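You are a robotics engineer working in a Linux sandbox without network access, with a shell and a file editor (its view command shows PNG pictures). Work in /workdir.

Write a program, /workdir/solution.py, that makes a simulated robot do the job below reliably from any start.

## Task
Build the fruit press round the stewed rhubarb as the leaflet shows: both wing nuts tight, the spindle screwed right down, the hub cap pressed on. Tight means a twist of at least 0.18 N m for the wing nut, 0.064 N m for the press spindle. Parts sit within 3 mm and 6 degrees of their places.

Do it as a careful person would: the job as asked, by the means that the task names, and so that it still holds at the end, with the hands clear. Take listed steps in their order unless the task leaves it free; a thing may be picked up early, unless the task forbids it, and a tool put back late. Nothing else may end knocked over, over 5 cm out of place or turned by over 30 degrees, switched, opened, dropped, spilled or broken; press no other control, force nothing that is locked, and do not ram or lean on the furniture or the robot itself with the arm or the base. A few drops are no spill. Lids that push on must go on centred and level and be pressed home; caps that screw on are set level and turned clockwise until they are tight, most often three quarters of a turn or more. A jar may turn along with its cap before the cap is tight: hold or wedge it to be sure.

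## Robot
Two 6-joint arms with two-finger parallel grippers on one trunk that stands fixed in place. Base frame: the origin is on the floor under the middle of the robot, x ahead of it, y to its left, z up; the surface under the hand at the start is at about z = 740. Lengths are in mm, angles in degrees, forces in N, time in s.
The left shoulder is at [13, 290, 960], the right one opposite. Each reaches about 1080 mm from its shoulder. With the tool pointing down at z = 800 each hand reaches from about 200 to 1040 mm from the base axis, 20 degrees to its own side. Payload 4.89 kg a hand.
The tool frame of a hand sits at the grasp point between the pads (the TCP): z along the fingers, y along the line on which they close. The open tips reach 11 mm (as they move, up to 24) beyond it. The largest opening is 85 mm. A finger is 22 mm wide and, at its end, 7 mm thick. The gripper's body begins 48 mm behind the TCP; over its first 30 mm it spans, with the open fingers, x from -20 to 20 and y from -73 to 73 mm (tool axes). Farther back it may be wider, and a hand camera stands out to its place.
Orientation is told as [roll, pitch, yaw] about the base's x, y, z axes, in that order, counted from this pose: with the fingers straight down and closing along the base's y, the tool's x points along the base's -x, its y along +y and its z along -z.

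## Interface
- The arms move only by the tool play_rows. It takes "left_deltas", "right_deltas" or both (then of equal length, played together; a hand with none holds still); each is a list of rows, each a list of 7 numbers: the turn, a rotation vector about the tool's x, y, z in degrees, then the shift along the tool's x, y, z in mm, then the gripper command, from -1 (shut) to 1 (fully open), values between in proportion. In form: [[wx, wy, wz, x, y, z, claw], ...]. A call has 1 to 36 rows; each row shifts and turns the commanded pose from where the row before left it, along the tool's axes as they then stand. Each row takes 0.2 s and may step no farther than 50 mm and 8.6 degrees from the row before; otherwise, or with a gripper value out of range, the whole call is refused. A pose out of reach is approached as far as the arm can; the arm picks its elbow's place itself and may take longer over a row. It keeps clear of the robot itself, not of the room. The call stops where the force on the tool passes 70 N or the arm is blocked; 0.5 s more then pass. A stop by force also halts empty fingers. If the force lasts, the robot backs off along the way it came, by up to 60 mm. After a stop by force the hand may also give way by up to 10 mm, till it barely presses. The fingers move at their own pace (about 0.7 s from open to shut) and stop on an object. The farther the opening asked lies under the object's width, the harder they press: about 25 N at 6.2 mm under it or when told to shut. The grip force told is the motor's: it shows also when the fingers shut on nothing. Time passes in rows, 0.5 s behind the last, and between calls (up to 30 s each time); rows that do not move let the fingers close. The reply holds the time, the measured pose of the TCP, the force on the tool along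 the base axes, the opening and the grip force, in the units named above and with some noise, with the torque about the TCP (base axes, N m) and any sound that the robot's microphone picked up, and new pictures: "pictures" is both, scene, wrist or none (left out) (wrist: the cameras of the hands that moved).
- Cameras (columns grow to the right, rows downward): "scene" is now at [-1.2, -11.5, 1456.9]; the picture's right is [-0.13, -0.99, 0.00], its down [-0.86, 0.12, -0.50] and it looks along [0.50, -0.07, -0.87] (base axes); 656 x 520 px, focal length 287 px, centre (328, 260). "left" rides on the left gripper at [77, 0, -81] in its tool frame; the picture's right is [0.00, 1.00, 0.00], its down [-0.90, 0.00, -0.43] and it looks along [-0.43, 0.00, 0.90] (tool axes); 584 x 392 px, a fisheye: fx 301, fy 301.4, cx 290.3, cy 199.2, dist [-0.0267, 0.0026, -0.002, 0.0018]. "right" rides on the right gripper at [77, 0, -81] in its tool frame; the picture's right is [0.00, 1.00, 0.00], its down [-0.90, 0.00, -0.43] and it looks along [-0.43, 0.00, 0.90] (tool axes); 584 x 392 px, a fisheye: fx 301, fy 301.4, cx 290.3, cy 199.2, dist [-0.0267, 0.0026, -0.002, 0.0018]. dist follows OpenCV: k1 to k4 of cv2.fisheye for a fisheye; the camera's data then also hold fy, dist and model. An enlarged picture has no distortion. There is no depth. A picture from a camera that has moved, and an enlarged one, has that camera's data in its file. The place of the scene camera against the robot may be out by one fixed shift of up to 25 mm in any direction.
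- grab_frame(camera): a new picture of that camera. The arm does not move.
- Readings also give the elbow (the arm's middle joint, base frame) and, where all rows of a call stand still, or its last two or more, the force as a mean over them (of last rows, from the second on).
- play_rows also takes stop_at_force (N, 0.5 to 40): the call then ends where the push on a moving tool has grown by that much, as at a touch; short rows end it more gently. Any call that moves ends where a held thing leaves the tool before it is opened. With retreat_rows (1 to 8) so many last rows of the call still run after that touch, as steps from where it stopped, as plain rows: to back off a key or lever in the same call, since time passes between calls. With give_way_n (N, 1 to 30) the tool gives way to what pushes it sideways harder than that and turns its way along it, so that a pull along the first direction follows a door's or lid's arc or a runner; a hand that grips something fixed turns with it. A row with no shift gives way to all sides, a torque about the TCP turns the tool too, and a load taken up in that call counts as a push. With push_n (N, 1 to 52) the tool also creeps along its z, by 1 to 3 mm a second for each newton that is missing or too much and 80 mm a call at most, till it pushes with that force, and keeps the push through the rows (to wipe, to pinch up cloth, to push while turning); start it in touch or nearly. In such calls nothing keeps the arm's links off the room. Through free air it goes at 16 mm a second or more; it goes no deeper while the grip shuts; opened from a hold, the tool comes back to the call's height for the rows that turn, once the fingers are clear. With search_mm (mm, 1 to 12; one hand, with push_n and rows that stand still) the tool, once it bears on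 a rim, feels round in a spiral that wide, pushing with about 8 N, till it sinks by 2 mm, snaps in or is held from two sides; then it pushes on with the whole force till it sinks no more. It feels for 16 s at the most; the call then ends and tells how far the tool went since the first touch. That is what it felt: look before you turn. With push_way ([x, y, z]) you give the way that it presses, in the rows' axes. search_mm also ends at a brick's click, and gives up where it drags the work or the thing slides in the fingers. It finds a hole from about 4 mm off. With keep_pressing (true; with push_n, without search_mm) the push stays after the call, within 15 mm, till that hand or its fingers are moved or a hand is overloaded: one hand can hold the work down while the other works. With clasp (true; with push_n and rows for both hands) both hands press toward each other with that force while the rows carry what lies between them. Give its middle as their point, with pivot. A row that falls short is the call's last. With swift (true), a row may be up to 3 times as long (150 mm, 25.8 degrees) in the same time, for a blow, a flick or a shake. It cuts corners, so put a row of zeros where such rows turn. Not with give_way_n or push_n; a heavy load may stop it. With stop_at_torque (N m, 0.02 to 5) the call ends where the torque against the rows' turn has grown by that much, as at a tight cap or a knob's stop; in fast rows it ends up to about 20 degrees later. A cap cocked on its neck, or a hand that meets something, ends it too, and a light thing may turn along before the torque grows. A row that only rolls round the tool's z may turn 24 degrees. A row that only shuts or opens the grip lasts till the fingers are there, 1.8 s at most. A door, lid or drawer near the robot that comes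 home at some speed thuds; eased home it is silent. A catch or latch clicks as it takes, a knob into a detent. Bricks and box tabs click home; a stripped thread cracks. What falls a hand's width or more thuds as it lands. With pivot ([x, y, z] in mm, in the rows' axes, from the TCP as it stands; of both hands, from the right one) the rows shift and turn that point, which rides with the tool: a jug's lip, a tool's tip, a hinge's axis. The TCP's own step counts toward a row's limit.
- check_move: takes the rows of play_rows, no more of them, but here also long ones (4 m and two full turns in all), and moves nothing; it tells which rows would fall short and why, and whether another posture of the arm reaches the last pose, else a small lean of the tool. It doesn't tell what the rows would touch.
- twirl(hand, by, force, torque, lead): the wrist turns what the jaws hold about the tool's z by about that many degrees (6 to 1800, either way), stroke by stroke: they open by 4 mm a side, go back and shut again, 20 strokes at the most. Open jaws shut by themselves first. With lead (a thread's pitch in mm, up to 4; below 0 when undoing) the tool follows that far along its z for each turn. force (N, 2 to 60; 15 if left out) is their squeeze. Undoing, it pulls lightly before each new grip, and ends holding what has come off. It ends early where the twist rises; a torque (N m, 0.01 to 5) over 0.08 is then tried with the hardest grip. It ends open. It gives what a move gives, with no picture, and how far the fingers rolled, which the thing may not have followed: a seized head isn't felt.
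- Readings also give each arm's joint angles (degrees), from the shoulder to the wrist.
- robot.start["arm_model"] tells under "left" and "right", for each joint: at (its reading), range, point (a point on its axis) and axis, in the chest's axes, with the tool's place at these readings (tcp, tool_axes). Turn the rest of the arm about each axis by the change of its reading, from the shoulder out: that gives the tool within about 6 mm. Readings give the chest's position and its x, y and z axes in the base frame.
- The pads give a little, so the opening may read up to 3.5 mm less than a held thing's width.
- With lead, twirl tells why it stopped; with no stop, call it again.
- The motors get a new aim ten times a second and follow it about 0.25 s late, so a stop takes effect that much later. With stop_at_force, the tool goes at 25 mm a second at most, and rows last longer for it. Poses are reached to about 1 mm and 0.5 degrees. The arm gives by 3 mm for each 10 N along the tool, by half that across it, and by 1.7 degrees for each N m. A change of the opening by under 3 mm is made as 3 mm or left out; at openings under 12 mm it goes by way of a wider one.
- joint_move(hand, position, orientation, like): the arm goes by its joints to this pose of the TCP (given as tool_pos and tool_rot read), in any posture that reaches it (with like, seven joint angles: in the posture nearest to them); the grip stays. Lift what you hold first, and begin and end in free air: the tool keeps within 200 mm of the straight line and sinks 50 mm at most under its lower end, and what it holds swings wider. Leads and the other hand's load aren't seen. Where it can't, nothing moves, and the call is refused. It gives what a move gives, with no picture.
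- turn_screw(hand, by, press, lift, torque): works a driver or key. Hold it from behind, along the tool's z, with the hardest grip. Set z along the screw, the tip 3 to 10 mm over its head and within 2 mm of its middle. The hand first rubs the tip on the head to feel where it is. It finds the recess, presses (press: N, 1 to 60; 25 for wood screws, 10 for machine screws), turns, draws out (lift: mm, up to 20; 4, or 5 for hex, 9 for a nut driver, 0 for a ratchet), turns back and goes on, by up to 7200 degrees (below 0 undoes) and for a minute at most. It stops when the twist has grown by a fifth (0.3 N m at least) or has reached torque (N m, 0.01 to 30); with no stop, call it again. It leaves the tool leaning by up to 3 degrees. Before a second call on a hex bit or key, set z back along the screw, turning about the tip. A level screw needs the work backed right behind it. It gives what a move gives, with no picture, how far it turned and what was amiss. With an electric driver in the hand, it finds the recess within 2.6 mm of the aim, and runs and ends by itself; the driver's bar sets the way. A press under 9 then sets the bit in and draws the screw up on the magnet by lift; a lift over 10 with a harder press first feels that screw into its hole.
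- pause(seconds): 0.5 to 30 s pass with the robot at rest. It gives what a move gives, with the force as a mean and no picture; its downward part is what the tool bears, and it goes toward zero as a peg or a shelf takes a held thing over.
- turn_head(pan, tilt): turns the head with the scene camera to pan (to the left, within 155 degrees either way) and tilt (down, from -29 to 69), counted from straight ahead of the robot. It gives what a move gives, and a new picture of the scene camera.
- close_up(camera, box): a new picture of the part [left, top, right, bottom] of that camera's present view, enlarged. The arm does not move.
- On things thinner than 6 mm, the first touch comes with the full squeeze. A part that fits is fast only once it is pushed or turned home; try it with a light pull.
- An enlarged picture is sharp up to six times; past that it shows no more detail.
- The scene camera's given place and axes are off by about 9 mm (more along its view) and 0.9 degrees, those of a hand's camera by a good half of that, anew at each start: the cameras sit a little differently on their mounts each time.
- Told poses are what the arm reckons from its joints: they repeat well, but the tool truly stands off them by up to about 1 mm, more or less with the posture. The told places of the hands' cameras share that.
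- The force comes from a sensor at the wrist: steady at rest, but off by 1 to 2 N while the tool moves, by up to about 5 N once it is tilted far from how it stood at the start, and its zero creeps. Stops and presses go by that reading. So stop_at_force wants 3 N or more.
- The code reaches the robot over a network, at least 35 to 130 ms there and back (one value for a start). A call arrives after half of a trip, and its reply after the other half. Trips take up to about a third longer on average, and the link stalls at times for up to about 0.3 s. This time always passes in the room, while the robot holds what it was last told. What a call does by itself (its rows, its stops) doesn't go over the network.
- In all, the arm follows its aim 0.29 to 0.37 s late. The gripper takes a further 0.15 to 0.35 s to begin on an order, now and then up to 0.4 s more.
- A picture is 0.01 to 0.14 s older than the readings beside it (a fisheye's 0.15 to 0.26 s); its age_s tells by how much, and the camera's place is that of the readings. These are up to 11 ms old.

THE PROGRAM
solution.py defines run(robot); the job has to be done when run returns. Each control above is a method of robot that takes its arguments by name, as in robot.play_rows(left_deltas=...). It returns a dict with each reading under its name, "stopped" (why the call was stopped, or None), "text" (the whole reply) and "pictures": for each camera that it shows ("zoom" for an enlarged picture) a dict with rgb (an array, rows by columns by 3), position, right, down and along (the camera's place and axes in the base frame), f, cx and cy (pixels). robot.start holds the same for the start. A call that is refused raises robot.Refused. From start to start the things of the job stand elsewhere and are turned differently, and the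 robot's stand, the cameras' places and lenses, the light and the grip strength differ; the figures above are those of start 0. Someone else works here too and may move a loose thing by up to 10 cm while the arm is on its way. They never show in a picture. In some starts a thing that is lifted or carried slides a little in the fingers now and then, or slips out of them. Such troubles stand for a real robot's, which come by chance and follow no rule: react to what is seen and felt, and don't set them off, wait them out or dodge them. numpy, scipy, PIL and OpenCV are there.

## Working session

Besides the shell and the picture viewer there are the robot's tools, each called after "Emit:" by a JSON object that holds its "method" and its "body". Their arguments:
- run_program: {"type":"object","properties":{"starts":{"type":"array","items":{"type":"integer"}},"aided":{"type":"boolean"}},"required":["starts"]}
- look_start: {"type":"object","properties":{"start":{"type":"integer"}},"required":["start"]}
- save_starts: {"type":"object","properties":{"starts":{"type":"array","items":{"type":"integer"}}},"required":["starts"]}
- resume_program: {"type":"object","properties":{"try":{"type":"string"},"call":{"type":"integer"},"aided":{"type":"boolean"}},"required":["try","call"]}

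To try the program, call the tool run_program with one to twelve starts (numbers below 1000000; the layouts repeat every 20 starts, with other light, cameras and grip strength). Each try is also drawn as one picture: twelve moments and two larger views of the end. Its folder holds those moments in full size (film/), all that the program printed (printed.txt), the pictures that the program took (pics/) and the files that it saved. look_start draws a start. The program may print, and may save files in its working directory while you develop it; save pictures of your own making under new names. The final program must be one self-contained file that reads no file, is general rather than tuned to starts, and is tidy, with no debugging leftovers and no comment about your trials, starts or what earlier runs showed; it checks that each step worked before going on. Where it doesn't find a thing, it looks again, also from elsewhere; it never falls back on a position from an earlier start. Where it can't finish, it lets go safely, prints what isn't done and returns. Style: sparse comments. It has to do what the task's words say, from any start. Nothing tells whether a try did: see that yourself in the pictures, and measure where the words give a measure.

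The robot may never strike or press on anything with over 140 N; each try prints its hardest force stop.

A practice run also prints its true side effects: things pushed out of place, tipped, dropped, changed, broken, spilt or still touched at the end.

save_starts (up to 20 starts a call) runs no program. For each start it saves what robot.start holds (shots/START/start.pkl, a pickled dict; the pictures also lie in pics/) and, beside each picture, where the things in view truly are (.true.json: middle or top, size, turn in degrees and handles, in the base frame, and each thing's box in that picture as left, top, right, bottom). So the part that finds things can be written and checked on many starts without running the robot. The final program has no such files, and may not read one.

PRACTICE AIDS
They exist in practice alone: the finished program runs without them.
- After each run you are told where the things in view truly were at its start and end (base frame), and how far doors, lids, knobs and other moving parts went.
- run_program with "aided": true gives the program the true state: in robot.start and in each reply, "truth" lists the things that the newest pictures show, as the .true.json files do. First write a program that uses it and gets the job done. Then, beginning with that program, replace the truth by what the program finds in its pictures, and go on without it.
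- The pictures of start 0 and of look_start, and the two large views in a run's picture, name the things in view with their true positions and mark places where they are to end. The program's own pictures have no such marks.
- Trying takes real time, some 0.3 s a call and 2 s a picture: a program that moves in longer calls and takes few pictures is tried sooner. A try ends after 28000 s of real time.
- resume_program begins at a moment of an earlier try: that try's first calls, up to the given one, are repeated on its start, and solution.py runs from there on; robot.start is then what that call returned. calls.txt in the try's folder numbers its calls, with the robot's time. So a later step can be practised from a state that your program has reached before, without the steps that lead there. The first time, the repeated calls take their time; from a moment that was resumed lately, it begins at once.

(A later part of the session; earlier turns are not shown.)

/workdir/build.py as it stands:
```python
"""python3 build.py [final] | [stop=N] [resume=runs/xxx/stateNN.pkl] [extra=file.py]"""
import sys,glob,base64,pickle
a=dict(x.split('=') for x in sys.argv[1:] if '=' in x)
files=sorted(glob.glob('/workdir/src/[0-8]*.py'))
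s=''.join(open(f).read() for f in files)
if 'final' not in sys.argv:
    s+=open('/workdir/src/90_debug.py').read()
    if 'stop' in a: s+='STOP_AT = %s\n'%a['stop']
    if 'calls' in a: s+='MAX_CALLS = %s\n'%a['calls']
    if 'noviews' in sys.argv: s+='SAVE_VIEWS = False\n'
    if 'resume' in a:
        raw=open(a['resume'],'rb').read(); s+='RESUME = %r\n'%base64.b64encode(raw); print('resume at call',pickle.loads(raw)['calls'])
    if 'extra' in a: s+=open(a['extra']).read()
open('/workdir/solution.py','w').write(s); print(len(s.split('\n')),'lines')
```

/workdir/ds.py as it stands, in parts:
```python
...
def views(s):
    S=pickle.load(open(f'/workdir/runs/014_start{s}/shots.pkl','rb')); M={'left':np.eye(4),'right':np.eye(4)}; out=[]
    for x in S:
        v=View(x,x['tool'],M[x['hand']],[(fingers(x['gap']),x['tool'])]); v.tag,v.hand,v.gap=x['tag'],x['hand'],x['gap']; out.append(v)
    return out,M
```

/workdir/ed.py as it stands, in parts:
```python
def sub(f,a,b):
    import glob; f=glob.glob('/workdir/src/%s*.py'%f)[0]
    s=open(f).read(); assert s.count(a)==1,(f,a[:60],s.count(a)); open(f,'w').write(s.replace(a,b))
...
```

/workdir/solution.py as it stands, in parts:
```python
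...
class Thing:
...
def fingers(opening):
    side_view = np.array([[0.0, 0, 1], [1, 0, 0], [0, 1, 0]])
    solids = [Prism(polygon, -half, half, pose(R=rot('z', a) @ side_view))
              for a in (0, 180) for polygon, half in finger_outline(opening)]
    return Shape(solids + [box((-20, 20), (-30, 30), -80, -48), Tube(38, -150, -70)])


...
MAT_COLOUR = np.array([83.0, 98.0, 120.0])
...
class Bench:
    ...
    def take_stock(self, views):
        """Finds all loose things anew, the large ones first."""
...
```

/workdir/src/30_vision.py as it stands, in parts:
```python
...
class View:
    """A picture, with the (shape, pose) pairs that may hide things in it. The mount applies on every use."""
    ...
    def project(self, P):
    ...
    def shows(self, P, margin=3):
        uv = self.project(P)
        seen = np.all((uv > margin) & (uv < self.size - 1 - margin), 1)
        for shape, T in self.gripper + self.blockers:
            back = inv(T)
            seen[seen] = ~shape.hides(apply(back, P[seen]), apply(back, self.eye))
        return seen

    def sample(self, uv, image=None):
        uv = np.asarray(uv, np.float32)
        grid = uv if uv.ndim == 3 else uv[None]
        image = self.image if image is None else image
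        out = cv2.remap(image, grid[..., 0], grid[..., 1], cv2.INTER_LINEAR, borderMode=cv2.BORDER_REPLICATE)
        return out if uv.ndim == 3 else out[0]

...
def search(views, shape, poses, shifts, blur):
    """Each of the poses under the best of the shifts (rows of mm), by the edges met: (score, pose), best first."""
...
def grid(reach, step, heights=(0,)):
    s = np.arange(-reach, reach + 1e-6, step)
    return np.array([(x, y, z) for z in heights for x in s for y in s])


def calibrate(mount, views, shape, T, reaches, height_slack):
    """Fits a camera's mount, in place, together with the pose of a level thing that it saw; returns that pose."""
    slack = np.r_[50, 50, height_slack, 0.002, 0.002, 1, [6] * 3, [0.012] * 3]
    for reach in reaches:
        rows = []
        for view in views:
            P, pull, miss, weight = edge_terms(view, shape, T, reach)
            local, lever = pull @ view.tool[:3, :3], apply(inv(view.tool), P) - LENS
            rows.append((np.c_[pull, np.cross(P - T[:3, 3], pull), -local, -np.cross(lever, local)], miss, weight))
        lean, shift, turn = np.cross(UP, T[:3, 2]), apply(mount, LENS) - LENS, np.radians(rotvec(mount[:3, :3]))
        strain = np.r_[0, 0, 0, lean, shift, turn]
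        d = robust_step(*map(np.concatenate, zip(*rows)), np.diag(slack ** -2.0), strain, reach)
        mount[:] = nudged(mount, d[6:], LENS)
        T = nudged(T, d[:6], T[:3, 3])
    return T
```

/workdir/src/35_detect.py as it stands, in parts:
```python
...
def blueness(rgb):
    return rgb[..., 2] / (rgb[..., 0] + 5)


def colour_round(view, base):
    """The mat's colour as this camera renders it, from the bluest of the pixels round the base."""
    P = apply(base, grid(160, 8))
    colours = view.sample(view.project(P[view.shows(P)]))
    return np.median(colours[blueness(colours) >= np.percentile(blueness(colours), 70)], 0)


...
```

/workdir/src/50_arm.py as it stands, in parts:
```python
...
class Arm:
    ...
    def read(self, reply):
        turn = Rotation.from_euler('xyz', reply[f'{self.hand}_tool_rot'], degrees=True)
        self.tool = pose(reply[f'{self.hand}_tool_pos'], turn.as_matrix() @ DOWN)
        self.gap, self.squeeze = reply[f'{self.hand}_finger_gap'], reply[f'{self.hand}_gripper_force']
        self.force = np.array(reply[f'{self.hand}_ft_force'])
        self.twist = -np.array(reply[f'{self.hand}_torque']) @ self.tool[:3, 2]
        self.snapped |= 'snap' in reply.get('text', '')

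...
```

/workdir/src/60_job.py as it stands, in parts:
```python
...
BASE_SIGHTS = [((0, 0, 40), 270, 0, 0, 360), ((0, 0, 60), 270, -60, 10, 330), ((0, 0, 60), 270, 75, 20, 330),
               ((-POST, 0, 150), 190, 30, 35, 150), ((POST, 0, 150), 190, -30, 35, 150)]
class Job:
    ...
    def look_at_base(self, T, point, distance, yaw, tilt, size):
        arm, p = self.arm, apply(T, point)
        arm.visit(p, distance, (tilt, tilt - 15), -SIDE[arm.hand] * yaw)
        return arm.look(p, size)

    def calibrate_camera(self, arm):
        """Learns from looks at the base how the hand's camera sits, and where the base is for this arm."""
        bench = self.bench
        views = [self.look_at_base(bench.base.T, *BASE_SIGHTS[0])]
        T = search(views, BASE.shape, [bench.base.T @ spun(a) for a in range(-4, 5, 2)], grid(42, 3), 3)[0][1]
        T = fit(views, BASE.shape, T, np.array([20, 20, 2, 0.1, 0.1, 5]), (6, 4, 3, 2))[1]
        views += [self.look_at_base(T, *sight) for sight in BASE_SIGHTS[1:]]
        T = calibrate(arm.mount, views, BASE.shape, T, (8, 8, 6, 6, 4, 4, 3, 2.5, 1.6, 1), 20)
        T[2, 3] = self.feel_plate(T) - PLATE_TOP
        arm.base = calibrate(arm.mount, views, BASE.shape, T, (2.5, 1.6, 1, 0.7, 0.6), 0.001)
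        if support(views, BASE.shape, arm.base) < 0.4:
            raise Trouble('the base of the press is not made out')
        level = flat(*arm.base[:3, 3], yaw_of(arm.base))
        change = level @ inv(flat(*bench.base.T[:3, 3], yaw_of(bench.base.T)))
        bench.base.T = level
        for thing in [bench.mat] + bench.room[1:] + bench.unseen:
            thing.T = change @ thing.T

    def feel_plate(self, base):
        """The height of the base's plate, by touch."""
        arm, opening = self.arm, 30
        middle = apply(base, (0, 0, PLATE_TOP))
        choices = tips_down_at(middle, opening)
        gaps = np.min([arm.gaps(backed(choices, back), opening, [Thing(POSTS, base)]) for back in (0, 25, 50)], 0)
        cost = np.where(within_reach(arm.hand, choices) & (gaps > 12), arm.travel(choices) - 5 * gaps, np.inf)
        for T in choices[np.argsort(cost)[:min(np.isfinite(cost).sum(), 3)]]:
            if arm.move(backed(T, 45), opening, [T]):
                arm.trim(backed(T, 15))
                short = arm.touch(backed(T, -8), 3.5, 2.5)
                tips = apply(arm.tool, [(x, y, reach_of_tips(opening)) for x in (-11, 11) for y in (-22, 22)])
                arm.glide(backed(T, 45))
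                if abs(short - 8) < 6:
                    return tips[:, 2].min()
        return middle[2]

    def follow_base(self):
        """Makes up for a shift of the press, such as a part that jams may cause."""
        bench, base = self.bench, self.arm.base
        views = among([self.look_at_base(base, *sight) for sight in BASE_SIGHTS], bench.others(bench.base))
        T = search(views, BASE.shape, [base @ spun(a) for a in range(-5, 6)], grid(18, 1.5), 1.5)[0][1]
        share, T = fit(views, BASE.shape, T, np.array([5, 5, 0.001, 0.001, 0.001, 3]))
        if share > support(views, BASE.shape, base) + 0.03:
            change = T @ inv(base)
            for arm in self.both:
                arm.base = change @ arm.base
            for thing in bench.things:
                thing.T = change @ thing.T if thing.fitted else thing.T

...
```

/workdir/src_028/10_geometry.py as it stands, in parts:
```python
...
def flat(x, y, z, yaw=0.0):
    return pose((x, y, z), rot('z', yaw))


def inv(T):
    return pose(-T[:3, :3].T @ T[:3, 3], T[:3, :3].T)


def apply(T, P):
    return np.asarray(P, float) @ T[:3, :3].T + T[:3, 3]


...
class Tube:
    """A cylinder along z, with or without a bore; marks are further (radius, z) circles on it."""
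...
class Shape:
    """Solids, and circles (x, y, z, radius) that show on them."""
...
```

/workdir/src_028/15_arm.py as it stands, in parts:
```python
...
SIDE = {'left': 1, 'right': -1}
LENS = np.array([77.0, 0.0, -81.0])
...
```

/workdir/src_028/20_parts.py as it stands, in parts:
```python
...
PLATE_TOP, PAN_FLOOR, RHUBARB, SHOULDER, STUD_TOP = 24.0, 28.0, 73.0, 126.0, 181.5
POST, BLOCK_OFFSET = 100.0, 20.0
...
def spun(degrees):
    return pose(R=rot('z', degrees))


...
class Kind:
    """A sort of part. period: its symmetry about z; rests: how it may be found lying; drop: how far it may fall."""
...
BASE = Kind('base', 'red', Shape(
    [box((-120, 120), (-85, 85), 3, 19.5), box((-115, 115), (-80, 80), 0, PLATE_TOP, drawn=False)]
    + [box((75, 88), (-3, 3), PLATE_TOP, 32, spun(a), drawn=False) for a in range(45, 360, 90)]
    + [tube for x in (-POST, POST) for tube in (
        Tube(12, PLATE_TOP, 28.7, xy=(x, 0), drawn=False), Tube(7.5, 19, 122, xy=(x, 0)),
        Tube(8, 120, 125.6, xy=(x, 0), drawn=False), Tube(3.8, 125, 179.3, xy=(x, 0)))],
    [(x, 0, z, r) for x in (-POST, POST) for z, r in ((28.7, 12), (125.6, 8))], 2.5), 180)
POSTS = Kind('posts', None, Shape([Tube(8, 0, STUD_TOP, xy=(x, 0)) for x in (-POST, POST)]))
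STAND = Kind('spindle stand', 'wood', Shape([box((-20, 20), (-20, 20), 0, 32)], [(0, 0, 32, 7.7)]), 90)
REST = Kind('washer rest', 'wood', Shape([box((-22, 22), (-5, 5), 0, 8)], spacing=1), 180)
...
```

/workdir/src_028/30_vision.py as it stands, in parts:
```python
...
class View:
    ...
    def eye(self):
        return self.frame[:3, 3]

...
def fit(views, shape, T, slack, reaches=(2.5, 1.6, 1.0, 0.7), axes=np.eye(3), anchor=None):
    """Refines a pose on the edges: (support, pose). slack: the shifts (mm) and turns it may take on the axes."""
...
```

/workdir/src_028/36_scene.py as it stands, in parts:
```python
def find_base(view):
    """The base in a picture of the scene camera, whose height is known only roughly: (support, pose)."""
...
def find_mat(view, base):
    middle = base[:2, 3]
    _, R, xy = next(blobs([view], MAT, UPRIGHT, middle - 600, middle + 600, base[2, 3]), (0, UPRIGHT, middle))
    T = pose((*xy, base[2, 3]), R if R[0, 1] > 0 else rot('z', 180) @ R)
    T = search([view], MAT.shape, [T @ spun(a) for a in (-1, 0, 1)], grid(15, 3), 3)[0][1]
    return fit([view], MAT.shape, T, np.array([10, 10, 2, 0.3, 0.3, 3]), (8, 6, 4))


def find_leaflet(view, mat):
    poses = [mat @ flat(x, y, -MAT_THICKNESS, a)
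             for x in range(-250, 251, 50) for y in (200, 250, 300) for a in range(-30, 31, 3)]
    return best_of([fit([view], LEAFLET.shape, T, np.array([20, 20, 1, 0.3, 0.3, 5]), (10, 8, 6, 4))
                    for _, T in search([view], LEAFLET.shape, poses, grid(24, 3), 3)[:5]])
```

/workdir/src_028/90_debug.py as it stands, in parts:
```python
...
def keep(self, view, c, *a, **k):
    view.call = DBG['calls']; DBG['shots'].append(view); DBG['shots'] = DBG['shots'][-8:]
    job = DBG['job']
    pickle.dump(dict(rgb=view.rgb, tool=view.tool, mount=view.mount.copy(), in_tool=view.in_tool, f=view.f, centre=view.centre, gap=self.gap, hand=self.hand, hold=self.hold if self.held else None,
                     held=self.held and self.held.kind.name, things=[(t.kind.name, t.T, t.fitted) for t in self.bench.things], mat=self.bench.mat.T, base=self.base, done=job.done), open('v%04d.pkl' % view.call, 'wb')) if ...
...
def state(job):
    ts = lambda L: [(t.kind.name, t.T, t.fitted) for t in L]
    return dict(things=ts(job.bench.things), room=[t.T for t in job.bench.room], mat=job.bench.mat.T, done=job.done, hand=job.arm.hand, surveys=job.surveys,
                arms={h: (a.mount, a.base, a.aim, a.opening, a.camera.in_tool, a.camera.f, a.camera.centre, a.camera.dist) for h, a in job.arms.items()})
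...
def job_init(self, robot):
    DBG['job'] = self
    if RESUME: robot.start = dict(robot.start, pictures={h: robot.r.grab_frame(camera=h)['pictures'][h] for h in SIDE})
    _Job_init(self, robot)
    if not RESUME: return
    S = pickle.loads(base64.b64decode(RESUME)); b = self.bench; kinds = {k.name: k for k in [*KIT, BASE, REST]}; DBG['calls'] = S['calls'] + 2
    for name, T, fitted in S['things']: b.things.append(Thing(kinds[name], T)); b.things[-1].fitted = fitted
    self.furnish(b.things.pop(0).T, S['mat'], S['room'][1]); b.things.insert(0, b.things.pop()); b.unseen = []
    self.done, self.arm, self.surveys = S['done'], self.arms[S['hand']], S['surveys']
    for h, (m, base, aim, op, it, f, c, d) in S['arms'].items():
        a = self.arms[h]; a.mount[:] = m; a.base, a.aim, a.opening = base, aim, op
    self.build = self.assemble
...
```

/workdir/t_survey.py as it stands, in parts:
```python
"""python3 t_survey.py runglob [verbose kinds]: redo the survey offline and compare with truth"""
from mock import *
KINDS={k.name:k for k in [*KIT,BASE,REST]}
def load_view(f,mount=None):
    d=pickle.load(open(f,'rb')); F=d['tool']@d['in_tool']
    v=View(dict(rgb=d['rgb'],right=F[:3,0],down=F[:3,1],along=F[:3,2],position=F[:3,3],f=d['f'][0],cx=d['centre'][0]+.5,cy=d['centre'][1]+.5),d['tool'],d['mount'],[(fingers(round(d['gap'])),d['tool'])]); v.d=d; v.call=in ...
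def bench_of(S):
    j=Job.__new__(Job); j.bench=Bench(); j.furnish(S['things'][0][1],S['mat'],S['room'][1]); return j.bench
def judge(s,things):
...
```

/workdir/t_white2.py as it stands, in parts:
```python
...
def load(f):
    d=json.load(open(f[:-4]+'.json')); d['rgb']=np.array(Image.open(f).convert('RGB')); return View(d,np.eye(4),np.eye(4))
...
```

```bash
cd /workdir && python3 - <<'E'
from ed import *
import re
sub('60','''        views += [self.look_at_base(T, *sight) for sight in BASE_SIGHTS[1:]]
        T = calibrate(arm.mount, views, BASE.shape, T, (8, 8, 6, 6, 4, 4, 3, 2.5, 1.6, 1), 20)
        T[2, 3] = self.feel_plate(T) - PLATE_TOP
        arm.base = calibrate(arm.mount, views, BASE.shape, T, (2.5, 1.6, 1, 0.7, 0.6), 0.001)
''','''        arm.mat_colour = colour_round(views[0], T)
        views += [self.look_at_base(T, *sight) for sight in BASE_SIGHTS[1:]]
        arm.base = calibrate(arm.mount, views, BASE.shape, T)
''')
s=open('src/60_job.py').read()
a=s.index('    def feel_plate'); b=s.index('    def follow_base')
open('src/60_job.py','w').write(s[:a]+s[b:])
sub('20','''POSTS = Kind('posts', None, Shape([Tube(8, 0, STUD_TOP, xy=(x, 0)) for x in (-POST, POST)]))
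''','')
sub('30','''def calibrate(mount, views, shape, T, reaches, height_slack):''','''def calibrate(mount, views, shape, T):''')
sub('30','''    slack = np.r_[50, 50, height_slack, 0.002, 0.002, 1, [6] * 3, [0.012] * 3]
    for reach in reaches:
''','''    slack = np.r_[50, 50, 20, 0.002, 0.002, 1, [6] * 3, [0.012] * 3]
    for reach in 8, 8, 6, 6, 4, 4, 3, 2.5, 2.5, 1.6, 1.6, 1, 1, 0.7, 0.6:
''')
E
cat > t_cal2.py <<'E'
from t_survey import *
import re
BASES=pickle.load(open('bases.pkl','rb')); E=[]
for d in sorted(glob.glob('runs/02[67]_start*')):
    s=int(d.split('start')[1]); fs=sorted(glob.glob(d+'/v*.pkl'))[:10]; S=pickle.load(open(d+'/state00.pkl','rb'))
    for k,h in enumerate(SIDE):
        vs=[load_view(f) for f in fs[5*k:5*k+5]]; m=np.eye(4)
        for v in vs: v.mount=m
        B=flat(*BASES[s%20],749,-90)
        T = search(vs[:1], BASE.shape, [B @ spun(a) for a in range(-4, 5, 2)], grid(42, 3), 3)[0][1]
        T = fit(vs[:1], BASE.shape, T, np.array([20, 20, 2, 0.1, 0.1, 5]), (6, 4, 3, 2))[1]
        T=calibrate(m,vs,BASE.shape,T); old=S['arms'][h][1]
        E.append(np.r_[T[:3,3]-B[:3,3],old[:3,3]-B[:3,3],apply(m,LENS)-apply(S['arms'][h][0],LENS)])
E=np.array(E); np.set_printoptions(precision=2,suppress=True); print(E.mean(0),E.std(0),np.abs(E).max(0),np.abs(E[:,:3]-E[:,3:6]).max(0),sep='\n')
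E
cat > t_scene2.py <<'E'
from t_white2 import *
import sys
out={}
for s in range(1000+int(sys.argv[1]),1100,2):
    st=pickle.load(open('shots/%d/start.pkl'%s,'rb')); B=flat(*BASES[s%20],749,-90)
    V={k:View(p,np.eye(4),np.eye(4)) for k,p in st['pictures'].items()}; v=V['scene']
    sb,base=find_base(v); sm=sl=0; eb=em=999; L=None
    if base is not None:
        eb=np.linalg.norm((base-B)[:2,3]); v.mat_colour=colour_round(v,base); sm,mat=find_mat(v,base); em=np.linalg.norm((mat-base)[:2,3]-(44,2)); sl,L=find_leaflet(v,mat); L=inv(mat)@L
    def wide(v):
        g=grid(400,8); P=apply(B,g[(g[:,1]>-110)&(g[:,1]<200)]); c=v.sample(v.project(P[v.shows(P)])); b=blueness(c)
        return np.median(c[b>np.percentile(b,60)],0)
    def noise(v): return np.median(np.abs(v.rgb-cv2.GaussianBlur(v.rgb.astype(np.float32),(0,0),1.5)))
    out[s]=dict(sb=sb,eb=eb,sm=sm,em=em,sl=sl,L=L,col={k:wide(x) for k,x in V.items()},noise={k:noise(x) for k,x in V.items()})
pickle.dump(out,open('/tmp/sc%s.pkl'%sys.argv[1],'wb'))
E
python3 build.py; export OMP_NUM_THREADS=1; (python3 t_scene2.py 0 & python3 t_scene2.py 1; wait); python3 t_cal2.py; python3 - <<'E'
import pickle,numpy as np
o={**pickle.load(open('/tmp/sc0.pkl','rb')),**pickle.load(open('/tmp/sc1.pkl','rb'))}
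np.set_printoptions(precision=2,suppress=True)
for k in 'sb','eb','sm','em','sl': print(k,np.percentile([x[k] for x in o.values()],[0,5,50,95,100]))
for s,x in sorted(o.items()):
    if x['sb']<0.5 or x['sm']<0.5 or x['eb']>45 or x['em']>12: print(s,{k:round(float(x[k]),2) for k in ('sb','eb','sm','em','sl')})
H=[(s,h,x['col'][h],x['noise'][h]) for s,x in o.items() for h in ('left','right')]
for n,f in (('B/R',lambda r:r[2][2]/r[2][0]),('G/RB',lambda r:r[2][1]/np.sqrt(r[2][0]*r[2][2])),('G',lambda r:r[2][1]),('noise',lambda r:r[3])):
    H.sort(key=f); print(n,[(r[0],r[1][0],round(float(f(r)),2)) for r in H[:5]+H[-5:]])
E
```

```text
2224 lines
[-0.24 -0.05  0.26 -0.24 -0.05  0.22  0.01  0.   -0.03]
[0.48 0.45 0.41 0.48 0.45 0.39 0.02 0.02 0.06]
[1.3  1.04 1.1  1.31 1.04 0.99 0.09 0.16 0.26]
[0.02 0.02 0.3 ]
sb [0.64 0.68 0.76 0.84 0.87]
eb [ 2.67  4.63 17.36 27.94 34.74]
sm [0.52 0.7  0.78 0.85 0.9 ]
em [0.33 1.09 2.78 6.5  7.81]
sl [0.76 0.79 0.88 0.93 0.96]
B/R [(1042, 'r', 1.27), (1057, 'l', 1.29), (1098, 'r', 1.29), (1003, 'l', 1.31), (1058, 'r', 1.31), (1002, 'l', 1.71), (1075, 'r', 1.72), (1080, 'r', 1.74), (1092, 'r', 1.75), (1091, 'r', 1.8)]
G/RB [(1070, 'r', 0.95), (1081, 'l', 0.96), (1090, 'r', 0.96), (1003, 'l', 0.97), (1083, 'l', 0.97), (1022, 'l', 1.03), (1096, 'l', 1.03), (1013, 'l', 1.03), (1049, 'r', 1.03), (1049, 'l', 1.04)]
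G [(1094, 'l', 59.87), (1094, 'r', 61.65), (1034, 'r', 68.38), (1055, 'l', 70.77), (1054, 'r', 71.93), (1078, 'l', 115.36), (1007, 'r', 115.79), (1039, 'l', 117.81), (1020, 'l', 121.06), (1062, 'r', 124.18)]
noise [(1067, 'r', 0.65), (1036, 'r', 0.69), (1042, 'r', 0.73), (1082, 'r', 0.73), (1008, 'l', 0.75), (1024, 'l', 2.23), (1095, 'l', 2.25), (1035, 'l', 2.26), (1027, 'l', 2.35), (1007, 'l', 2.43)]
```

```bash
cd /workdir && grep -n "pickle.dump" src/90_debug.py | cut -c1-330; python3 - <<'E'
from ed import *
s=open('src/90_debug.py').read()
s=s.replace("dict(rgb=","dict(mat_colour=self.mat_colour, rgb=",1)
s=s.replace("done=job.done, hand=job.arm.hand,","done=job.done, colours={h: a.mat_colour for h, a in job.arms.items()}, hand=job.arm.hand,")
s=s.replace("a = self.arms[h]; a.mount[:] = m;","a = self.arms[h]; a.mat_colour = S.get('colours', {}).get(h, MAT_COLOUR); a.mount[:] = m;")
open('src/90_debug.py','w').write(s)
s=open('t_survey.py').read()
s=s.replace("[(fingers(round(d['gap'])),d['tool'])]);","[(fingers(round(d['gap'])),d['tool'])],d.get('mat_colour',MAT_COLOUR));")
open('t_survey.py','w').write(s)
E
grep -n -B3 "mat_colour=self" src/90_debug.py | cut -c1-200
cat > t_survey2.py <<'E'
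from t_survey import *
BASES=pickle.load(open('bases.pkl','rb'))
G=[(1.2,1,0.85),(0.85,1,1.2),(0.55,0.55,0.55),(1.35,1.35,1.3)]
for i,d in enumerate(sorted(glob.glob('runs/%s'%sys.argv[1]))):
    s=int(d.split('start')[1]); S=pickle.load(open(d+'/state00.pkl','rb')); b=bench_of(S); g=G[i%4]
    V=[load_view(f) for f in sorted(glob.glob(d+'/v*.pkl'))[:16]]
    for v in V: v.rgb=(v.rgb*np.array(g)).clip(0,255).astype(np.uint8); v.image=cv2.GaussianBlur(v.rgb.astype(np.float32),(0,0),0.9)
    B=flat(*BASES[s%20],749,-90)
    for k,v in enumerate(V[10:]): v.mat_colour=colour_round(V[5 if k<4 else 0],B)
    b.take_stock(V[10:]); old=[]
    for n,T,f in S['things']: old.append(Thing(KINDS[n],T))
    print(s,g,judge(s,b.things),'| old',judge(s,old),flush=True)
E
python3 build.py && timeout 400 ./mockall.sh 0 3
cp solution.py /tmp/sol_029.py; head -c 600 mock.py; (OMP_NUM_THREADS=1 nohup python3 t_survey2.py '02[67]_start*' > /tmp/sv2.txt 2>&1 &)
```

```text
49:    pickle.dump(dict(rgb=view.rgb, tool=view.tool, mount=view.mount.copy(), in_tool=view.in_tool, f=view.f, centre=view.centre, gap=self.gap, hand=self.hand, hold=self.hold if self.held else None,
86:    pickle.dump(dict(state(self), calls=DBG['calls']), open('state%02d.pkl' % self.done, 'wb'))
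46-def keep(self, view, c, *a, **k):
47-    view.call = DBG['calls']; DBG['shots'].append(view); DBG['shots'] = DBG['shots'][-8:]
48-    job = DBG['job']
49:    pickle.dump(dict(mat_colour=self.mat_colour, rgb=view.rgb, tool=view.tool, mount=view.mount.copy(), in_tool=view.in_tool, f=view.f, centre=view.centre, gap=self.gap, hand=self.hand, hold=self.h
2224 lines
0 (board l l12 d7) (block l l0 d7) (pad r l-12 d3) (collar r l-12 d7) (collar r l24 d7 a4) (washer r l0 d3 a4) [nut->[ 402,-370] tilt 63] [nut->[ 421,-427] tilt 64] [spindle->[ 491,-223] tilt 82] done 17 sim 1253 calls 702 cpu 72
3 [nut->[ 616,-305] tilt 63] [nut->[ 621,-429] tilt 61] (spindle r l24 d5 a-4) [spindle->[ 780,-251] tilt 65] done 17 sim 1198 calls 696 cpu 66
from dev import *
import json,time
G=load('10','15','20','30','35','36','40','50','55','60'); globals().update(G)
NAME={'cross beam':BEAM,'half-round board':BOARD,'pressing block':BLOCK,'pressure pad':PAD,'spacer collar':COLLAR,'thick washer':WASHER,'juice pan':PAN,'press basket':BASKET,'hand wheel':WHEEL,'press spindle':SPINDLE,'wing nut':NUT}
def truth(s):
    th={}
    for c in ('scene','left','right'):
        for t in json.load(open(f'/workdir/shots/{s%20}/pics/000_{c}.true.json'))['things']: th[(t['name'],tuple(t['centre']))]=t
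    return list(th.values())
class Refused(Exception): pass
```

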